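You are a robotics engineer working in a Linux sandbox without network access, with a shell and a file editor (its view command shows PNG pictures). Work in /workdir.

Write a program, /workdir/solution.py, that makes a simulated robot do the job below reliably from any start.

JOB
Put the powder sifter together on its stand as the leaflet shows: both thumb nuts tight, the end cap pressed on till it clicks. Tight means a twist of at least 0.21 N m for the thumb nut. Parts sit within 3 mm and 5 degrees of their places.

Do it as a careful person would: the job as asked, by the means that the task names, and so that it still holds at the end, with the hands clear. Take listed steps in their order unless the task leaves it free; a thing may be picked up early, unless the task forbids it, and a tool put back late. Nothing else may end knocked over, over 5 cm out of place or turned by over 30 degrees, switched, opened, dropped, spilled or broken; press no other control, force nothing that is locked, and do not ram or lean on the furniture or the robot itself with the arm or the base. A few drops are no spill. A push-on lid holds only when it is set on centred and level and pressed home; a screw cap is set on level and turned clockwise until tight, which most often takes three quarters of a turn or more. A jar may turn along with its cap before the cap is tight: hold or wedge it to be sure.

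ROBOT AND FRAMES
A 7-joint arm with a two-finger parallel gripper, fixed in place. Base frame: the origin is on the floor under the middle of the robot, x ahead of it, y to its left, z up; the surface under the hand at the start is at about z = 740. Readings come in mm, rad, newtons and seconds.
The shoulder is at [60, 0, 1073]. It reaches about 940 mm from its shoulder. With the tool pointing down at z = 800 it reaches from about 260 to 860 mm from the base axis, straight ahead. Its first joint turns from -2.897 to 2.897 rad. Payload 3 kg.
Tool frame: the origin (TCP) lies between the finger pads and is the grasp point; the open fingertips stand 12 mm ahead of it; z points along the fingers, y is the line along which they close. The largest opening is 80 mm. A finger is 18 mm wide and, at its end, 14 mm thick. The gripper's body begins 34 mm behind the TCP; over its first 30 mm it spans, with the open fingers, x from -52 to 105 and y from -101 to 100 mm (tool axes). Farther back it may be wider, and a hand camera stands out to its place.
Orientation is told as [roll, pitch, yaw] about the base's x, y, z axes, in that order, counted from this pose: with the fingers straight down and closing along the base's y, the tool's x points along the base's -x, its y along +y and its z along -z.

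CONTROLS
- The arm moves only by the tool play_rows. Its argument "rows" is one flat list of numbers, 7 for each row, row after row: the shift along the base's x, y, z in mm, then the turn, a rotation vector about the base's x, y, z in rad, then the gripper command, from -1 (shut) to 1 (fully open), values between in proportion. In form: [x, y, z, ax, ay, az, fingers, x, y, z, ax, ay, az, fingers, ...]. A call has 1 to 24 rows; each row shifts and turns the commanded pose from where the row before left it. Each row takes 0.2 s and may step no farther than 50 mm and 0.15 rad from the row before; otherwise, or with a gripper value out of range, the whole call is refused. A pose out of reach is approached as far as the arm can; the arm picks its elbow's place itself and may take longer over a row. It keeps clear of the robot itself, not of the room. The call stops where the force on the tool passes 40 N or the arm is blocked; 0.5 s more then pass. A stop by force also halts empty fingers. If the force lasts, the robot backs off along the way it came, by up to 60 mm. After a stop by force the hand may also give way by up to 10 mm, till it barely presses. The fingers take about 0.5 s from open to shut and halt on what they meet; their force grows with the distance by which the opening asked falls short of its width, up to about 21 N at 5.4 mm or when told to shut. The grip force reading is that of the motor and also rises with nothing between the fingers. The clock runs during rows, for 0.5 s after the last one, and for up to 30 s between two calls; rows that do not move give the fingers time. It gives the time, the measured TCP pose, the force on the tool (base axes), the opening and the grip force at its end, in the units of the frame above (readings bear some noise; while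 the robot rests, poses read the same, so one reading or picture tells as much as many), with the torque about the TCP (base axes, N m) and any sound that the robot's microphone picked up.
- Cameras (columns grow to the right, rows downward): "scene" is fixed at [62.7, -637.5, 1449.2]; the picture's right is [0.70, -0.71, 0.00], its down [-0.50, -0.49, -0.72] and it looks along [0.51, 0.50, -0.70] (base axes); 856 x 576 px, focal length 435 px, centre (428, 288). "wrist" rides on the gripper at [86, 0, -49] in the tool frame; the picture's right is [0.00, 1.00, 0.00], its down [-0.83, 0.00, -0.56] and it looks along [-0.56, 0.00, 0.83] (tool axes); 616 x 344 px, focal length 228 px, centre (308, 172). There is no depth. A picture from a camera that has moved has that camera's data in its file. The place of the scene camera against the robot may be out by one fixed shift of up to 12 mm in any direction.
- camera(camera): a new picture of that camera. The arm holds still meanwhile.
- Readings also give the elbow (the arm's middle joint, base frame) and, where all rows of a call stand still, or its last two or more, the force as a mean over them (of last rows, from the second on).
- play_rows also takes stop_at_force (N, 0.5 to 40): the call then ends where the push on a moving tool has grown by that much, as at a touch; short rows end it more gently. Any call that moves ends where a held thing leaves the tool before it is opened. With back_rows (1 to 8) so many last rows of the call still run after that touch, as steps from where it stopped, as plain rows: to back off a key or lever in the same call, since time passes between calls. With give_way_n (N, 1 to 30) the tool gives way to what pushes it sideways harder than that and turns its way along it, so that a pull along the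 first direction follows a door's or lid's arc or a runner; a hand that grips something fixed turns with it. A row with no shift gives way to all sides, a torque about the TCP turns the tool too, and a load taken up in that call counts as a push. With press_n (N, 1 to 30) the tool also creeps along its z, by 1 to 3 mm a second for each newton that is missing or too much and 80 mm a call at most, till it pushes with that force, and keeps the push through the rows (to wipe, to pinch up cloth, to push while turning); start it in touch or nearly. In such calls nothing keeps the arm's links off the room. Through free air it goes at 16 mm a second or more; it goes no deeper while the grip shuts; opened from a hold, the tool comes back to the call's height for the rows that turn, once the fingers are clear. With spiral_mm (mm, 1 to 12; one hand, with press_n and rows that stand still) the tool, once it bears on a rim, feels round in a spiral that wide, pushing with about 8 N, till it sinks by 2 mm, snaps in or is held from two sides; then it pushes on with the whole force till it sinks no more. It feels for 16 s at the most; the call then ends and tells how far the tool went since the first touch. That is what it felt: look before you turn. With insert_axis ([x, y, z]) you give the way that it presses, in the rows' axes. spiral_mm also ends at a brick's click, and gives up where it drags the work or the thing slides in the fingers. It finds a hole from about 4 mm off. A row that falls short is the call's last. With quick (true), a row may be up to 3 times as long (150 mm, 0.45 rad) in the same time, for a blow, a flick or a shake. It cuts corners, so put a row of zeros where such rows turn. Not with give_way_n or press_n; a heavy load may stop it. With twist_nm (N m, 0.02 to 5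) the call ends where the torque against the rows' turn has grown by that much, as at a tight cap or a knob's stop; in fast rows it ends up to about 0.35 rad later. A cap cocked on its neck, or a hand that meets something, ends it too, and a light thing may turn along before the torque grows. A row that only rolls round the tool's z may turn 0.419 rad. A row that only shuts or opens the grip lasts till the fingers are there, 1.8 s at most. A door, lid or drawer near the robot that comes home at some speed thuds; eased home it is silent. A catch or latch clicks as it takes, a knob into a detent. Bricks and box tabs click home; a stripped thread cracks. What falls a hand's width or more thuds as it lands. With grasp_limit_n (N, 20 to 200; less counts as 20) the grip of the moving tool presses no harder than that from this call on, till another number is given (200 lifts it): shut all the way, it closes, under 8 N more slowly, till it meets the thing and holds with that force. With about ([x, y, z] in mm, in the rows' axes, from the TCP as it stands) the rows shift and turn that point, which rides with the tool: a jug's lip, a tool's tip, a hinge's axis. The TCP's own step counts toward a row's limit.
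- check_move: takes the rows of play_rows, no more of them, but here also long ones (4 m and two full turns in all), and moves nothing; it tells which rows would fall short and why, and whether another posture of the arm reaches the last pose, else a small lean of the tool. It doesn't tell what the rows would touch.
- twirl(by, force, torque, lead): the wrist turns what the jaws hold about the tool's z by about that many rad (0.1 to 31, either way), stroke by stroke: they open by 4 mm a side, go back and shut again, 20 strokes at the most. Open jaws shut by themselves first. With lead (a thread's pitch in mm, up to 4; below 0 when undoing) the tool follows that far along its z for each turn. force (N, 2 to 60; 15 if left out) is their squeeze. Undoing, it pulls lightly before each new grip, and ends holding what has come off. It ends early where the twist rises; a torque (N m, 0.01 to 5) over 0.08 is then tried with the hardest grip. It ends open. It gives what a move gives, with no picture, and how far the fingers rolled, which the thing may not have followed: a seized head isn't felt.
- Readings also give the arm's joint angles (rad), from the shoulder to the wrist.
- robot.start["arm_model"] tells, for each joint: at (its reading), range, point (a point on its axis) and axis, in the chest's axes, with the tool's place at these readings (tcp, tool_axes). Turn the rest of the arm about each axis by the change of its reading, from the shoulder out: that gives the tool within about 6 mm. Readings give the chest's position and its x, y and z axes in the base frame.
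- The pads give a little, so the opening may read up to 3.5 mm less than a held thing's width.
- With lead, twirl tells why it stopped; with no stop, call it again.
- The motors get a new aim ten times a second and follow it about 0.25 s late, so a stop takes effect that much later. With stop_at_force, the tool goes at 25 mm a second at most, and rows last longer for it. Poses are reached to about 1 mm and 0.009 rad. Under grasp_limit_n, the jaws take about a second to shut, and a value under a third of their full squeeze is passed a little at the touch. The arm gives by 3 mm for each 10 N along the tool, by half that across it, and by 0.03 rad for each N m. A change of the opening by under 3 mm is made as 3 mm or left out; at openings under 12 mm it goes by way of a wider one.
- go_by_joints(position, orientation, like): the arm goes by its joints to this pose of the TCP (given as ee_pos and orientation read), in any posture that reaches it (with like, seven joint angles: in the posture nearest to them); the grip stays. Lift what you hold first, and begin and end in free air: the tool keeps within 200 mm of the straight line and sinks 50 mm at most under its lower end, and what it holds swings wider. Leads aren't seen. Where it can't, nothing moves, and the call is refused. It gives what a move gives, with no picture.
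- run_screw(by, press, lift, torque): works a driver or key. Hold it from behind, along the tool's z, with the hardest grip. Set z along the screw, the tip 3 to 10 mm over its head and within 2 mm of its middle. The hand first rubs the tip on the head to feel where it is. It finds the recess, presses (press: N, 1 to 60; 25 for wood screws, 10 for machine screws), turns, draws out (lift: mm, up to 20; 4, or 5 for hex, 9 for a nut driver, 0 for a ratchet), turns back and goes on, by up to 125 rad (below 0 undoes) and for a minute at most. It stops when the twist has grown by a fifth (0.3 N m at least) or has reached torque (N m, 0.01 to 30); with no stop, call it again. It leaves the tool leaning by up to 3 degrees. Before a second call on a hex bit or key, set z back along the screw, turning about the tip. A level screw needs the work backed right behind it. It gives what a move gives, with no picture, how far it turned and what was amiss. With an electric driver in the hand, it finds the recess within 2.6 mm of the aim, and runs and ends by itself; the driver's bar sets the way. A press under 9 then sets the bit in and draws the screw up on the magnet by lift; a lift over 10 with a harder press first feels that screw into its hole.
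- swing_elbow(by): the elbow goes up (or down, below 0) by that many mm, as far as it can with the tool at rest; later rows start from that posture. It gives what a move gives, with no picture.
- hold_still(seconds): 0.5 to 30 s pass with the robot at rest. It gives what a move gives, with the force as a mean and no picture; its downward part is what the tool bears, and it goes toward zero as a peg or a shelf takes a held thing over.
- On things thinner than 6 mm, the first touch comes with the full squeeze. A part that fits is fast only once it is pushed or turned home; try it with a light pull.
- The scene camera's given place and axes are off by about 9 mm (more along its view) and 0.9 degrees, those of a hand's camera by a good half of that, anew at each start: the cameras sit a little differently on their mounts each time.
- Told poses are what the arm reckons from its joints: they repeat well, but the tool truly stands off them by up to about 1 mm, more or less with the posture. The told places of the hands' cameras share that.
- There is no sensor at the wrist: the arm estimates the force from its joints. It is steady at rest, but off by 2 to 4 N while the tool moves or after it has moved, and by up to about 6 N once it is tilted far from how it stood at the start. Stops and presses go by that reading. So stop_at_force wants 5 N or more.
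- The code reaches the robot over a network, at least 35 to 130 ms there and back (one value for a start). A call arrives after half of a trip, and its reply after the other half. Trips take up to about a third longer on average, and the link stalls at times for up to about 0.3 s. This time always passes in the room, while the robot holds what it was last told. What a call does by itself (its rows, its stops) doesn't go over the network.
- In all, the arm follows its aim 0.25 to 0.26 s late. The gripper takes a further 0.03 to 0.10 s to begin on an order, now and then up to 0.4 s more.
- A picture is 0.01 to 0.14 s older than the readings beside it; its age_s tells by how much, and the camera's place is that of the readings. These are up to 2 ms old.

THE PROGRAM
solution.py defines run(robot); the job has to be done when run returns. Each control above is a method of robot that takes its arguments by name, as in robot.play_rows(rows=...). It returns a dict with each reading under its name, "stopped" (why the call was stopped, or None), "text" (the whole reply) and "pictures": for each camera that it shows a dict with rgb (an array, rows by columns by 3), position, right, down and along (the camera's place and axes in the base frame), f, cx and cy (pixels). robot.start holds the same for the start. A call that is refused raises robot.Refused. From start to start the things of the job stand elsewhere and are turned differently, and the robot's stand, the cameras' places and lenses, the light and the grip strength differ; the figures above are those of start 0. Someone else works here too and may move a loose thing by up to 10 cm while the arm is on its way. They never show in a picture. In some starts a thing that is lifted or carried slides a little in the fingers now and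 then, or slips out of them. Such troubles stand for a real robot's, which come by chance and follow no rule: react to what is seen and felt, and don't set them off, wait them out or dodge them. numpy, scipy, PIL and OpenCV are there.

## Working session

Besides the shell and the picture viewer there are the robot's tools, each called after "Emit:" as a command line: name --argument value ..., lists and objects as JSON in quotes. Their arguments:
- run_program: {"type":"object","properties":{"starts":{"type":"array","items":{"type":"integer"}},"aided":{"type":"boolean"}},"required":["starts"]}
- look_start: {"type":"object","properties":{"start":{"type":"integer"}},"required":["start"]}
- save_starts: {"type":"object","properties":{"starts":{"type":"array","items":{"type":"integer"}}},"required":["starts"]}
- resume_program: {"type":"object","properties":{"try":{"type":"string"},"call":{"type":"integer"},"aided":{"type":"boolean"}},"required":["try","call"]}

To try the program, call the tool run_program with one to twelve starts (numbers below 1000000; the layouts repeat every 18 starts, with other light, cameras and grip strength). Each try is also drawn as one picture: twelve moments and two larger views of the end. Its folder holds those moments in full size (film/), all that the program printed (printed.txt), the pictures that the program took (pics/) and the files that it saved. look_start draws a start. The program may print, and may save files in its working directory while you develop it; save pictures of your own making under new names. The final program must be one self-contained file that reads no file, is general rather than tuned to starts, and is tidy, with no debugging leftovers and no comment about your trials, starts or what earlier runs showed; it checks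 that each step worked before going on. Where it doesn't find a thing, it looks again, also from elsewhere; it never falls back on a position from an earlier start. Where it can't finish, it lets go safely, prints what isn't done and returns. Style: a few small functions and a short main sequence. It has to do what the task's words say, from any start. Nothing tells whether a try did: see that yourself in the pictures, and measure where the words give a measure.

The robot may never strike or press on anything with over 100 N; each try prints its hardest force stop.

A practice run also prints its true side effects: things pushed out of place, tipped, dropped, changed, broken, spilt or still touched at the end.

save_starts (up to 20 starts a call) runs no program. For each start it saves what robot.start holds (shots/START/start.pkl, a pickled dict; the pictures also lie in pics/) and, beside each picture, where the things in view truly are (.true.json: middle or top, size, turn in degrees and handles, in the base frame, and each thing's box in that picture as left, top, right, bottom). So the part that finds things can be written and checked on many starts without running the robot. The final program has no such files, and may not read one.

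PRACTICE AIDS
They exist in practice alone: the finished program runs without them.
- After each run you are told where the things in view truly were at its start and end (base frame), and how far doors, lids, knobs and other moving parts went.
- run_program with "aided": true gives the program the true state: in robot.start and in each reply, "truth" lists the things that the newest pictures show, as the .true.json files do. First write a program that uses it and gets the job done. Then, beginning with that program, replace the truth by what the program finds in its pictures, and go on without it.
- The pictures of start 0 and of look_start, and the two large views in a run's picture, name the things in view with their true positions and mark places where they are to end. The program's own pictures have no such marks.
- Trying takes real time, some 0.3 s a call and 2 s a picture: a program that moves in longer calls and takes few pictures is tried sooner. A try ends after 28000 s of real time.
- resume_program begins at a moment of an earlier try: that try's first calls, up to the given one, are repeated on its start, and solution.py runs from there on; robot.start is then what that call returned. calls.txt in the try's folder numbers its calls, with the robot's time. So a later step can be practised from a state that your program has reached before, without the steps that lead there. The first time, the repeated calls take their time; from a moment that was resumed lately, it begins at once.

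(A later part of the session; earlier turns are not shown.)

View /tmp/m.jpg

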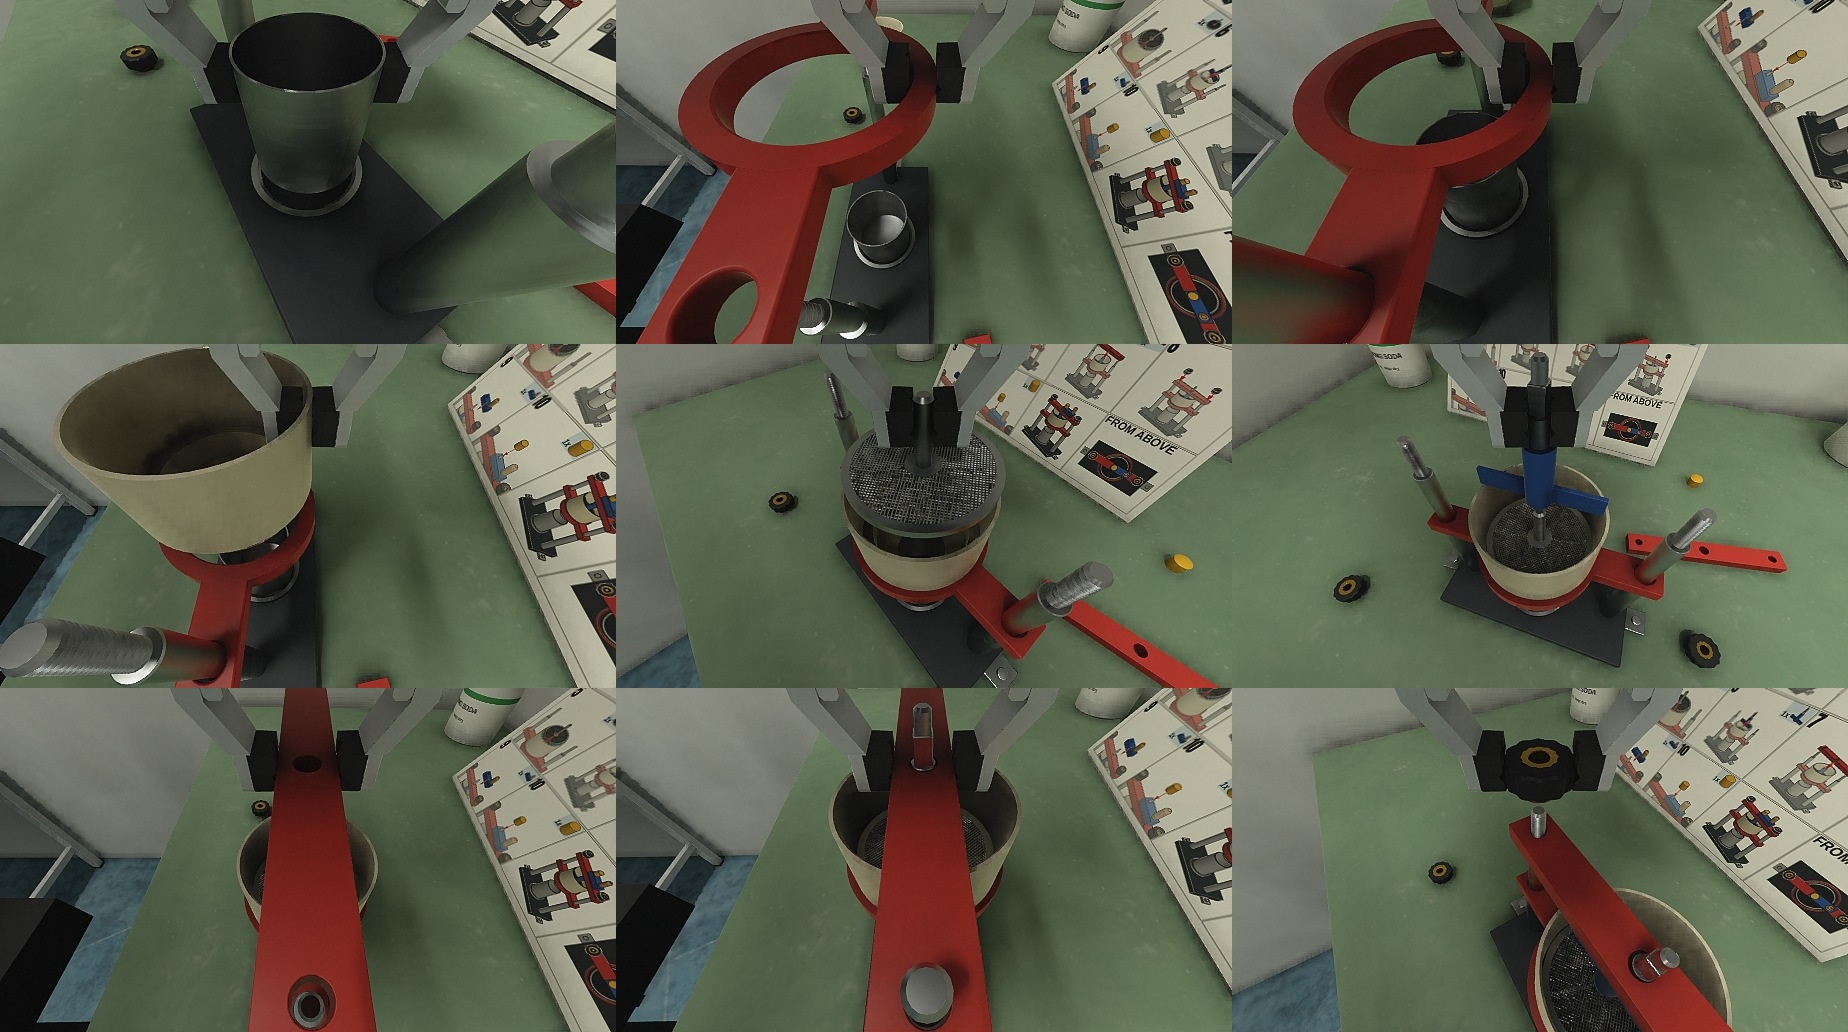

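```bash
cd /workdir && cat dev/p1_vision.py
```

```text
"""Assembles the powder sifter on its stand.

Every part has a small edge model. The models are fitted to the hand camera's pictures to calibrate
that camera, to find a part on the table, to see how it sits in the fingers and to check its seat.
Lengths are in mm, angles in rad; a pose is a 4 x 4 matrix.
"""
from types import SimpleNamespace

import cv2
import numpy as np
from scipy.optimize import least_squares
from scipy.spatial.transform import Rotation

# ---------------------------------------------------------------- poses

UP = np.array([0.0, 0.0, 1.0])
inv = np.linalg.inv
norm = np.linalg.norm


def pose(at=(0, 0, 0), turn=(0, 0, 0)):
    T = np.eye(4)
    T[:3, :3] = Rotation.from_rotvec(np.array(turn, float)).as_matrix()
    T[:3, 3] = at
    return T


def level(x=0.0, y=0.0, z=0.0, yaw=0.0):
    return pose((x, y, z), (0, 0, yaw))


def carry(T, points):
    return np.asarray(points, float) @ T[:3, :3].T + T[:3, 3]


def turn_of(T):
    return Rotation.from_matrix(T[:3, :3]).as_rotvec()


def yaw_of(T):
    return np.arctan2(T[1, 0], T[0, 0])


def lean_of(T):
    return np.arccos(np.clip(T[2, 2], -1, 1))


def wrap(angle, period=2 * np.pi):
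    return (angle + period / 2) % period - period / 2


# ---------------------------------------------------------------- edge models

class Shape:
    """The edges that can be seen on a thing, and the surfaces that may hide them."""

    def __init__(self, spacing=2.0):
        self.spacing = spacing
        self.points, self.tangents = np.zeros((0, 3)), np.zeros((0, 3))
        self.cones, self.flanks, self.boxes = [], [], []

    def count(self, length):
        return max(2, int(round(length / self.spacing)))

    def add(self, points, tangents):
        self.points = np.vstack([self.points, points])
        self.tangents = np.vstack([self.tangents, np.broadcast_to(tangents, points.shape)])
        return self

    def segment(self, a, b):
        a, b = np.array(a, float), np.array(b, float)
        n = self.count(norm(b - a))
        return a + np.outer((np.arange(n) + 0.5) / n, b - a), np.tile((b - a) / norm(b - a), (n, 1))

    def line(self, *corners):
        for a, b in zip(corners, corners[1:]):
            self.add(*self.segment(a, b))
        return self

    def ring(self, r, z, x=0.0, arc=(0, 2 * np.pi)):
        n = max(12, self.count(r * (arc[1] - arc[0])))
        a = arc[0] + (arc[1] - arc[0]) * (np.arange(n) + 0.5) / n
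        return self.add(np.c_[x + r * np.cos(a), r * np.sin(a), np.full(n, z)], np.c_[-np.sin(a), np.cos(a), 0 * a])

    def lathe(self, profile, rings=(), flanks=(), x=0.0):
        """A turned solid; rings and flanks number the corners and the sides of its profile that show."""
        sides = [(x, *a, *b) for a, b in zip(profile, profile[1:])]
        self.cones += sides
        self.flanks += [sides[i] for i in flanks]
        for i in rings:
            self.ring(*profile[i], x)
        return self

    def box(self, low, high, edges=True):
        self.boxes.append((np.array(low, float), np.array(high, float)))
        (x0, y0, z0), (x1, y1, z1) = low, high
        corners = [(x0, y0), (x1, y0), (x1, y1), (x0, y1)] if edges else []
        for a, b in zip(corners, corners[1:] + corners[:1]):
            self.line((*b, z0), (*a, z0), (*a, z1), (*b, z1))
        return self

    def outline(self, eye):
        """Points and tangents of all edges as seen from eye, hidden ones included."""
        found = [(self.points, self.tangents)]
        for x, r0, z0, r1, z1 in self.flanks:
            cos = (r0 + (r1 - r0) / (z1 - z0) * (eye[2] - z0)) / max(np.hypot(eye[0] - x, eye[1]), 1e-6)
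            for side in (-1, 1) if abs(cos) < 0.97 else ():
                a = np.arctan2(eye[1], eye[0] - x) + side * np.arccos(cos)
                ends = [(x + r * np.cos(a), r * np.sin(a), z) for r, z in ((r0 + 0.01, z0), (r1 + 0.01, z1))]
                found.append(self.segment(*ends))
        return np.vstack([f[0] for f in found]), np.vstack([f[1] for f in found])

    def cloud(self):
        """Points on the edges and all round the flanks."""
        eyes = [(500 * np.cos(a), 500 * np.sin(a), 0) for a in np.arange(6) * np.pi / 6]
        points = np.vstack([self.outline(eye)[0] for eye in eyes])
        return points[np.unique(np.round(points / 4), axis=0, return_index=True)[1]]

    def hides(self, points, eye):
        """Which points this shape hides from eye."""
        d = eye - points
        d = d / norm(d, axis=1)[:, None] + 1e-9
        hidden = np.zeros(len(points), bool)
        for low, high in self.boxes:
            t0, t1 = (low + 0.05 - points) / d, (high - 0.05 - points) / d
            leave = np.maximum(t0, t1).min(1)
            hidden |= (np.minimum(t0, t1).max(1) < leave) & (leave > 0.3)
        for x, r0, z0, r1, z1 in self.cones:
            p = points - (x, 0, z0)
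            if z0 == z1:
                t = -p[:, 2] / d[:, 2]
                r = norm(p[:, :2] + t[:, None] * d[:, :2], axis=1)
                hidden |= (t > 0.3) & (r > min(r0, r1)) & (r < max(r0, r1))
                continue
            k = (r1 - r0) / (z1 - z0)
            r = r0 + k * p[:, 2]
            a = (d[:, :2] ** 2).sum(1) - (k * d[:, 2]) ** 2
            b = (p[:, :2] * d[:, :2]).sum(1) - r * k * d[:, 2]
            square = b * b - a * ((p[:, :2] ** 2).sum(1) - r * r)
            for sign in (-1, 1):
                t = (-b + sign * np.sqrt(np.abs(square))) / a
                along = (p[:, 2] + t * d[:, 2]) / (z1 - z0)
                hidden |= (square > 0) & (t > 0.3) & (along > 0) & (along < 1)
        return hidden


# ---------------------------------------------------------------- pictures and model fitting

# Colours as ranges of log(red / green), log(blue / green) and log(brightness), each less the table's own.
COLOURS = {
    "table": ((-0.05, -0.07, -0.8), (0.03, 0.06, 0.6)),
    "red": ((0.6, -0.2, -1.2), (1.8, 0.3, 0.5)),
    "blue": ((-0.6, 0.45, -1.2), (-0.1, 1.1, 0.5)),
    "yellow": ((0.28, -1.6, -0.3), (0.55, -0.6, 0.8)),
    "wood": ((0.32, -0.35, -0.6), (0.52, -0.08, 0.6)),
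    "brass": ((0.24, -0.7, -0.8), (0.5, -0.15, 0.7)),
    "beige": ((0.18, -0.08, -1.2), (0.3, 0.07, 0.7)),
    "grey": ((0.1, 0.14, -1.8), (0.2, 0.28, 0.9)),
    "black": ((0.04, 0.12, -3.0), (0.22, 0.4, -0.15)),
}


def sample(image, uv):
    """The image at the pixel places uv (..., 2), interpolated."""
    flat = (uv.reshape(-1, 2) - 0.5).astype(np.float32)
    grid = np.resize(flat, (len(flat) // 1000 + 1, 1000, 2)) if len(flat) else np.zeros((1, 1, 2), np.float32)
    values = cv2.remap(image, grid, None, cv2.INTER_LINEAR)
    return values.reshape(-1, *image.shape[2:])[:len(flat)].reshape(uv.shape[:-1] + image.shape[2:])


class View:
    """A picture, the camera's pose, and the things (shape, pose) that may stand in the way."""

    def __init__(self, picture):
        self.rgb = np.asarray(picture["rgb"])
        self.f, self.centre = picture["f"], np.array([picture["cx"], picture["cy"]])
        self.told = np.eye(4)
        self.told[:3, :3] = Rotation.from_matrix(np.c_[picture["right"], picture["down"], picture["along"]]).as_matrix()
        self.told[:3, 3] = picture["position"]
        self.camera, self.screens = self.told, []
        gain = 125 / max(np.percentile(self.rgb, 60), 20)
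        self.smooth = cv2.GaussianBlur(self.rgb.astype(np.float32) * np.float32(gain), (0, 0), 0.6)
        gx, gy = (cv2.Sobel(self.smooth, -1, *d, scale=1 / 8) for d in ((1, 0), (0, 1)))
        xx, yy, xy = (gx * gx).sum(2), (gy * gy).sum(2), (gx * gy).sum(2)
        self.grain = np.dstack([xx - yy, 2 * xy]) / (xx + yy + 40)[..., None]
        logs = np.log(cv2.GaussianBlur(self.rgb.astype(np.float32), (0, 0), 0.6) + 6)
        tint = np.dstack([logs[..., 0] - logs[..., 1], logs[..., 2] - logs[..., 1], logs.mean(2)])
        green = (tint[..., 0] < -0.07) & (tint[..., 1] < -0.1) & (tint[..., 0] > -0.4)
        self.tint = tint - np.median(tint[green] if green.any() else tint.reshape(-1, 3), axis=0)

    def colour(self, name):
        """How well each pixel has that colour, from 0 to 1."""
        low, high = np.array(COLOURS[name], np.float32)
        off = np.maximum(np.maximum(low - self.tint, self.tint - high), 0) / np.array([0.04, 0.05, 0.15], np.float32)
        return np.exp(-0.5 * (off ** 2).sum(2))

    def pixels(self, points):
        """Pixel places of points given in the camera's own frame."""
        return self.centre + self.f * points[..., :2] / np.maximum(points[..., 2:], 1.0)

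    def inside(self, uv, margin=3):
        return np.all((uv > margin) & (uv < np.array(self.rgb.shape[1::-1]) - margin), axis=-1)

    def clear(self, points, own=None):
        """Which points (base frame) are in the picture and not behind a screen other than their own shape."""
        seen = self.inside(self.pixels(carry(inv(self.camera), points)))
        for shape, T in self.screens:
            if shape is not own:
                seen[seen] = ~shape.hides(carry(inv(T), points[seen]), carry(inv(T), self.camera[:3, 3]))
        return seen

    def edges(self, shape, T):
        """The edge points of a shape at pose T that should show, with their normals in the picture."""
        local = inv(self.camera) @ T
        eye = inv(local)[:3, 3]
        points, tangents = shape.outline(eye)
        along = self.pixels(carry(local, points + 0.1 * tangents)) - self.pixels(carry(local, points))
        length = norm(along, axis=1)
        keep = self.clear(carry(T, points), shape) & ~shape.hides(points, eye)
        keep &= length > 0.025 * self.f / norm(points - eye, axis=1)
        return points[keep], along[keep][:, ::-1] * (1, -1) / length[keep, None]

    def match(self, uv, normals, reach):
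        """Offset (px) along each normal to the likeliest edge of the picture, and that edge's strength (0 to 1)."""
        steps = np.arange(-np.ceil(reach * 3) - 3, np.ceil(reach * 3) + 3.5) / 2
        line = uv[:, None] + steps[:, None] * normals[:, None]
        aside = (normals[:, ::-1] * (1, -1))[:, None]
        profile = sum(sample(self.smooth, line + k * aside) for k in (-1, 0, 1)) / 3
        slope = norm(profile[:, 2:] - profile[:, :-2], axis=2)
        before, peak, after = slope[:, :-2], slope[:, 1:-1], slope[:, 2:]
        offset = steps[2:-2] + 0.25 * (before - after) / np.minimum(before - 2 * peak + after, -1e-6)
        strength = ((peak >= before) & (peak > after)) * peak ** 2 / (peak ** 2 + 50)
        best = np.arange(len(uv)), np.argmax(strength * np.exp(-0.5 * (steps[2:-2] / reach) ** 2), axis=1)
        return np.where(strength[best] > 0, offset[best], 9.0), strength[best]


def refine(scene, x, spread, reaches=(3, 2, 1.5, 1, 1, 1), prior=None):
    """Fits the numbers x, known to within spread, so that the edges of scene(x) fall on the pictures' edges.

    scene(x) lists (view, shape, pose). Returns x, the share of the edges that was found, and x's scatter.
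    """
    x, spread = np.array(x, float), np.array(spread, float)
    prior = x.copy() if prior is None else prior
    for reach in reaches:
        items = scene(x)
        nudged = [scene(x + step) for step in np.diag(spread * 1e-3)]
        hessian, pull, found = np.eye(len(x)), (prior - x) / spread, [np.zeros(0)]
        for i, (view, shape, T) in enumerate(items):
            points, normals = view.edges(shape, T)
            uv = view.pixels(carry(inv(view.camera) @ T, points))
            offset, strength = view.match(uv, normals, reach)
            moved = [view.pixels(carry(inv(view.camera) @ other[i][2], points)) - uv for other in nudged]
            slopes = (np.array(moved) * normals).sum(2) * 1e3
            weight = 2 * strength / (1 + (offset / (0.6 * reach)) ** 2) ** 2
            hessian += (slopes * weight) @ slopes.T
            pull += slopes @ (weight * offset)
            found.append((np.abs(offset) < 0.8) & (strength > 0.25))
        x += spread * np.linalg.solve(hessian, pull)
    found = np.concatenate(found)
    return x, found.sum() / max(len(found), 30), spread * np.sqrt(np.diag(inv(hessian)))


def likeness(views, shape, poses, blur):
    """How well the shape's edges run along the pictures' edges, for each of many like poses."""
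    total, count = np.zeros(len(poses)), 0
    for view in views:
        points, normals = view.edges(shape, poses[len(poses) // 2])
        thin = slice(None, None, len(points) // 150 + 1)
        points, normals = points[thin], normals[thin]
        local = inv(view.camera) @ poses
        uv = view.pixels(points @ local[:, :3, :3].transpose(0, 2, 1) + local[:, None, :3, 3])
        wanted = np.c_[normals[:, 0] ** 2 - normals[:, 1] ** 2, 2 * normals[:, 0] * normals[:, 1]]
        total += (sample(cv2.GaussianBlur(view.grain, (0, 0), blur), uv) * wanted).sum((1, 2))
        count += len(points)
    return total / max(count, 30)
```

```bash
cd /workdir && cat dev/p2_parts.py dev/p3_hand.py
```

```text
# ---------------------------------------------------------------- the parts (origin: middle of the underside)

TABLE_Z, POST_X, STUD_TOP = 740.0, 80.0, 192.0


def stand_shape():
    shape = Shape(3.0).box((-99.5, -49.5, 0), (99.5, 49.5, 11.5))
    shape.lathe([(34.3, 12), (34.3, 18), (30.3, 18), (28.6, 15), (28.6, 12)], rings=(1, 2, 3))
    post = [(9.4, 12), (9.4, 105), (6.5, 105), (6.5, 164.4), (3.9, 164.4), (3.9, 191), (2.9, STUD_TOP), (0, STUD_TOP)]
    for x in (-POST_X, POST_X):
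        shape.lathe(post, rings=(1, 3, 6), flanks=(0, 2, 4), x=x)
    return shape


def cradle_shape():
    shape = Shape().lathe([(36.6, 0), (47, 0), (47, 12), (36.6, 12), (36.6, 0)], rings=(0, 3))
    for side in (-1, 1):
        shape.box((66 * side - 27, -12, 0), (66 * side + 27, 12, 12), edges=False).ring(7, 12, POST_X * side)
        for z in (0, 12):
            shape.ring(47, z, arc=np.pi / 2 * side + np.array([-1.31, 1.31]))
            shape.line((45.5 * side, -12, z), (93 * side, -12, z), (93 * side, 12, z), (45.5 * side, 12, z))
    return shape


def cup_shape():
    return Shape().lathe([(0, 0), (27.5, 0), (27.5, 60), (26.1, 60), (26.1, 2), (0, 2)], rings=(1, 2, 3), flanks=(1,))


def hopper_shape():
    profile = [(22.3, 0), (35.8, 15.6), (35.8, 29), (43.1, 29), (43.1, 72), (41, 72), (41, 32), (33.5, 32), (20, 0)]
    return Shape().lathe(profile, rings=(0, 1, 3, 4, 5), flanks=(0, 1, 3))


def disc_shape():
    profile = [(0, 0), (39, 0), (39, 5), (35, 5), (9, 5), (4, 5), (4, 36.6), (2.6, 38), (0, 38)]
    return Shape(1.5).lathe(profile, rings=(1, 2, 3, 4, 7), flanks=(5,))


def paddle_shape():
    shape = Shape(1.2).lathe([(8, 0), (8, 38), (5, 38), (5, 51.8), (0, 51.8)], rings=(1, 3), flanks=(0, 2))
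    shape.box((-37, -1.5, 0), (37, 1.5, 12)).box((-3.4, -3.4, 51.8), (3.4, 3.4, 63.4))
    return shape.lathe([(3, 63.4), (3, 71), (1.9, 72), (0, 72)], rings=(2,), flanks=(0,))


def bar_shape():
    return Shape().box((-93, -12, 0), (93, 12, 12)).ring(4.4, 12, -POST_X).ring(4.4, 12, POST_X).ring(5.5, 12)


def nut_shape():
    profile = [(8.6, 0), (8.6, 6), (14.4, 6), (14.4, 16), (7.4, 16), (4.2, 16), (4.2, 0)]
    return Shape(1.0).lathe(profile, rings=(0, 2, 3, 4, 5), flanks=(0, 2))


def crank_shape():
    shape = Shape(1.2).box((-11, -11, 0), (53, 11, 12))
    shape.line((4, 4, 12), (-4, 4, 12), (-4, -4, 12), (4, -4, 12), (4, 4, 12))
    return shape.lathe([(7, 12), (8, 14), (8, 36), (5.7, 39), (0, 39)], flanks=(1,), x=42)


def cap_shape():
    return Shape(0.8).lathe([(8.9, 0), (8.9, 13), (5, 14.5), (0, 15)], rings=(0, 1), flanks=(0,))


def disk(r0, r1, z, x=0.0):
    """Points spread over a level annulus."""
    r, a = np.meshgrid(np.linspace(r0, r1, 3), np.arange(24) * np.pi / 12)
    return np.c_[x + (r * np.cos(a)).ravel(), (r * np.sin(a)).ravel(), np.full(r.size, z)]


def strip(x0, x1, y0, y1, z):
    """Points spread over a level rectangle."""
    x, y = np.meshgrid(np.linspace(x0, x1, 24), np.linspace(y0, y1, 3))
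    return np.c_[x.ravel(), y.ravel(), np.full(x.size, z)]


def sides(length, gap, z=0.0, x=0.0):
    """Points along both sides of a part that lies along x."""
    return np.vstack([strip(x - length / 2, x + length / 2, side * gap, side * (gap + 4), z)[::2] for side in (-1, 1)])


def kind(name, shape, radius, height, period, key, *patches, foot=0.0):
    """period: the turn after which it looks the same (0: round); key: a point in its first colour patch."""
    return SimpleNamespace(name=name, shape=shape, radius=radius, height=height, period=period,
                           cloud=shape.cloud(), key=np.array(key, float), patches=patches, foot=foot)


STAND = kind("stand", stand_shape(), 112, STUD_TOP, np.pi, (0, 42, 12),
             ("black", sides(190, 40, 12)), ("black", disk(2, 18, 12)), ("table", sides(200, 64)),
             ("table", np.vstack([sides(12, 30, x=x) for x in (-118, 118)])))
CUP = kind("catch cup", cup_shape(), 28, 60, 0, (0, 0, 60), ("grey", disk(6, 23, 60)), ("table", disk(33, 38, 60)))
CRADLE = kind("hopper cradle", cradle_shape(), 94, 12, np.pi, (56, 0, 12), ("red", disk(40, 44, 12)),
              ("red", strip(50, 90, -9, 9, 12)), ("red", strip(-90, -50, -9, 9, 12)), ("table", disk(5, 22, 0)))
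HOPPER = kind("sifter hopper", hopper_shape(), 43, 72, 0, (38, 0, 72),
              ("beige", disk(30, 41, 72)), ("table", disk(48, 54, 72)))
DISC = kind("sieve disc", disc_shape(), 39, 38, 0, (0, 0, 5), ("grey", disk(12, 37, 5)), ("table", disk(45, 50, 2)))
PADDLE = kind("sifter paddle", paddle_shape(), 42, 72, np.pi, (0, 0, 20),
              ("blue", strip(-34, 34, 0, 0, 8)), ("blue", disk(0, 3, 22)), ("wood", sides(50, 20)), foot=12.0)
BAR = kind("bridge bar", bar_shape(), 94, 12, np.pi, (12, 0, 12), ("red", strip(-90, -10, -8, 8, 12)),
           ("red", strip(10, 90, -8, 8, 12)), ("table", sides(170, 24, 4)))
NUT = kind("thumb nut", nut_shape(), 15, 16, 0, (6, 0, 16),
           ("brass", disk(5, 6.5, 16)), ("black", disk(10.5, 12.5, 16)), ("table", disk(20, 24, 12)))
CRANK = kind("sifter crank", crank_shape(), 54, 39, 2 * np.pi, (12, 0, 12),
             ("blue", strip(-9, 26, -8, 8, 12)), ("wood", disk(0, 4, 32, 42)), ("table", sides(56, 20, 4, 20)))
CAP = kind("end cap", cap_shape(), 9, 15, 0, (0, 0, 13), ("yellow", disk(1, 7, 13)), ("table", disk(14, 18, 10)))


# ---------------------------------------------------------------- finding parts

def grid(*axes):
    return np.stack(np.meshgrid(*axes, indexing="ij"), -1).reshape(-1, len(axes))


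def span(half, step):
    return np.arange(-round(half / step), round(half / step) + 1) * step


def levels(places):
    """Level poses for rows of x, y, z, yaw."""
    poses = np.tile(np.eye(4), (len(places), 1, 1))
    poses[:, :3, :3] = Rotation.from_rotvec(np.outer(places[:, 3], UP)).as_matrix()
    poses[:, :3, 3] = places[:, :3]
    return poses


def colour_match(view, part, poses):
    """How well the picture has the part's colours, for each pose."""
    local = (inv(view.camera) @ poses).astype(np.float32)
    score = np.ones(len(poses))
    for colour, points in part.patches:
        alive = np.flatnonzero(score > 0.05)
        spots = points.astype(np.float32) @ local[alive, :3, :3].transpose(0, 2, 1) + local[alive, None, :3, 3]
        score[alive] *= sample(view.colour(colour), view.pixels(spots)).mean(1)
    return score


def candidates(view, part, around, reach, most):
    """Level poses near around (x, y, table height) at which the part's colours show, with their scores."""
    step = np.clip(part.radius / 12, 2, 5)
    spots = grid(span(reach, step), span(reach, step), [part.foot + part.key[2]]) + around
    spots = spots[sample(view.colour(part.patches[0][0]), view.pixels(carry(inv(view.camera), spots))) > 0.4]
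    yaws = np.arange(0, 2 * np.pi, 1.6 * step / part.radius) if part.period else [0.0]
    spots = spots[::len(spots) * len(yaws) // 150000 + 1]
    if not len(spots):
        return []
    poses = levels(np.c_[np.repeat(spots, len(yaws), 0), np.tile(yaws, len(spots))]) @ pose(-part.key)
    scores = np.concatenate([colour_match(view, part, chunk) for chunk in np.array_split(poses, len(poses) // 30000 + 1)])
    found = []
    while len(found) < most and scores.max() > 0.12:
        found.append((scores.max(), poses[scores.argmax()]))
        scores[norm(poses[:, :2, 3] - found[-1][1][:2, 3], axis=1) < min(1.5 * part.radius, 50)] = 0
    return found


def fit_level(views, part, T, reach=6.0, rise=0.3):
    """The level pose near T whose edges fit the pictures best, and the share of the edges that was found."""
    turn = 1.0 / part.radius if part.period else 0.0
    step = max(reach / 6, 0.5)
    yaws = span(reach, 1.5 * step) * turn if part.period else [0.0]
    poses = T @ levels(grid(span(reach, step), span(reach, step), [0.0], yaws))
    T = poses[likeness(views, part.shape, poses, 1.0).argmax()]
    x, share, _ = refine(lambda x: [(view, part.shape, T @ level(*x)) for view in views],
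                         np.zeros(4), (3, 3, rise, 3 * turn + 1e-6), (2, 1.5, 1, 1))
    return T @ level(*x), share


def search(view, part, around, reach, most=4):
    """Where the picture shows the part standing on the table: (score, pose), best first."""
    found = []
    for colour, T in candidates(view, part, around, reach, most):
        T, share = fit_level([view], part, T)
        found.append((share * np.sqrt(min(colour, colour_match(view, part, T[None])[0])), T))
    return sorted(found, key=lambda f: -f[0])


# ---------------------------------------------------------------- the hand
# The hand's frame sits at the TCP with z up the fingers, y along their closing line and the camera behind, at -x.

SHOULDER = np.array([60.0, 0.0, 1073.0])
CAMERA_AT = np.array([-86.0, 0.0, 49.0])
CAMERA_DIP = np.radians(56)


class Trouble(Exception):
    """A step did not work out."""


def bearing(at):
    return np.arctan2(at[1] - SHOULDER[1], at[0] - SHOULDER[0])


def twist_of(T):
    """The hand's yaw, counted from straight out, within the turn that the last joint can make."""
    return wrap(yaw_of(T) - bearing(T[:3, 3]) - np.pi / 4) + np.pi / 4


def stretch_of(T):
    """Distance from the shoulder to the wrist; the arm is straight at 719."""
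    out = T[:3, 3] + 207 * T[:3, 2] - SHOULDER
    along = out @ T[:3, 2]
    return np.hypot(along, np.sqrt(out @ out - along ** 2) - 88)


def reachable(T):
    return -1.85 < twist_of(T) < 3.4 and 225 < stretch_of(T) < 708


def within_reach(T):
    """The pose, drawn towards or away from the robot if it is too far or too near."""
    out = np.r_[np.cos(bearing(T[:3, 3])), np.sin(bearing(T[:3, 3])), 0]
    for _ in range(100):
        if 230 < stretch_of(T) < 705:
            break
        T = pose(out * 3 * np.sign(500 - stretch_of(T))) @ T
    return T


def raised(T, by):
    return pose(by * UP) @ T


def clearance(T, width, points):
    """How far the hand at T, open to width, stays from the points."""
    local = carry(inv(T), points)
    local[:, 1] = np.abs(local[:, 1])
    boxes = [((-10, width / 2, -12), (10, width / 2 + 15, 8)), ((-11, width / 2, 8), (11, width / 2 + 27, 34)),
             ((-26, -1, 34), (26, 102, 100)), ((-108, -1, 34), (53, 21, 100)), ((-48, -1, 100), (48, 100, 300))]
    nearest = 99.0
    for low, high in boxes:
        out = np.maximum(low - local, local - high)
        nearest = min(nearest, (norm(np.maximum(out, 0), axis=1) + np.minimum(out.max(1), 0)).min())
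    return nearest


def looking_at(target, yaw, distance, dip=CAMERA_DIP):
    """The hand pose from which the camera looks at target, dip below the horizon."""
    T = level(yaw=yaw) @ pose(turn=(0, dip - CAMERA_DIP, 0))
    sight = np.array([np.cos(dip) * np.cos(yaw), np.cos(dip) * np.sin(yaw), -np.sin(dip)])
    return pose(target - distance * sight - T[:3, :3] @ CAMERA_AT) @ T


def finger_shape(width):
    shape = Shape()
    for side in (-1, 1):
        for thick, half, z0, z1 in ((16, 10.5, -13.5, 12), (30, 12, 8, 40)):
            y0, y1 = sorted((side * (width / 2 - 0.5), side * (width / 2 + thick)))
            shape.box((-half, y0, z0), (half, y1, z1), edges=False)
    return shape


class Hand:
    """Moves the gripper and takes pictures with its camera."""

    def __init__(self, robot):
        self.robot, self.reply = robot, robot.start
        self.fingers, self.mount = 1.0, np.eye(4)

    @property
    def pose(self):
        return pose(self.reply["ee_pos"], Rotation.from_euler("xyz", self.reply["orientation"]).as_rotvec())

    @property
    def width(self):
        return self.reply["gripper_width"]

    @property
    def force(self):
        return np.array(self.reply["ft_force"])

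    def call(self, name, **options):
        self.reply = getattr(self.robot, name)(**options)
        return self.reply

    def play(self, steps, **options):
        """Plays rows of (shift, turn); returns why they were stopped, if they were."""
        for first in range(0, len(steps), 24):
            rows = [float(v) for step in steps[first:first + 24] for v in (*step, self.fingers)]
            if self.call("play_rows", rows=rows, **options)["stopped"]:
                return self.reply["stopped"]
        return None

    def steps(self, goals, stride):
        """Rows along straight lines through the goals that turn the wrist the way it can go."""
        def numbers(T):
            return np.r_[T[:3, 3], turn_of(level(yaw=-yaw_of(T)) @ T), twist_of(T)]

        way = [self.pose]
        for goal in goals:
            a, b = numbers(way[-1]), numbers(goal)
            swing = wrap(yaw_of(goal) - yaw_of(way[-1]) - (b[6] - a[6])) + b[6] - a[6]
            count = int(max(norm(b[:3] - a[:3]) / stride, (abs(swing) + norm(b[3:6] - a[3:6])) / 0.135)) + 1
            yaw = yaw_of(way[-1])
            for share in np.arange(1, count + 1) / count:
                c = a + share * (b - a)
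                way.append(level(*c[:3], yaw + share * swing) @ pose(turn=c[3:6]))
        return [np.r_[b[:3, 3] - a[:3, 3], turn_of(b @ inv(a))] for a, b in zip(way, way[1:])]

    def move(self, *goals, stride=45.0, **options):
        return self.play(self.steps(goals, stride), **options)

    def settle(self, goal, tries=5):
        """Moves to goal, and again while that may bring the hand closer."""
        for attempt in range(tries):
            self.move(goal, stride=20)
            if (norm((self.pose - goal)[:2, 3]) < 0.42 + 0.08 * attempt
                    and norm(turn_of(inv(goal) @ self.pose)) < 0.007 + 0.001 * attempt):
                break

    def slide(self, distances, **options):
        """Straight up (or down, below 0) in steps of these lengths."""
        return self.play([np.r_[0, 0, distance, 0, 0, 0] for distance in distances], **options)

    def open(self, width):
        self.fingers = float(np.clip(width / 40 - 1, -1, 1))
        self.slide([0, 0, 0])

    def look(self, screens=()):
        view = View(self.robot.camera(camera="wrist")["pictures"]["wrist"])
        view.hand, view.camera = self.pose, view.told @ self.mount
        view.screens = [(finger_shape(self.width), view.hand), *screens]
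        return view
```

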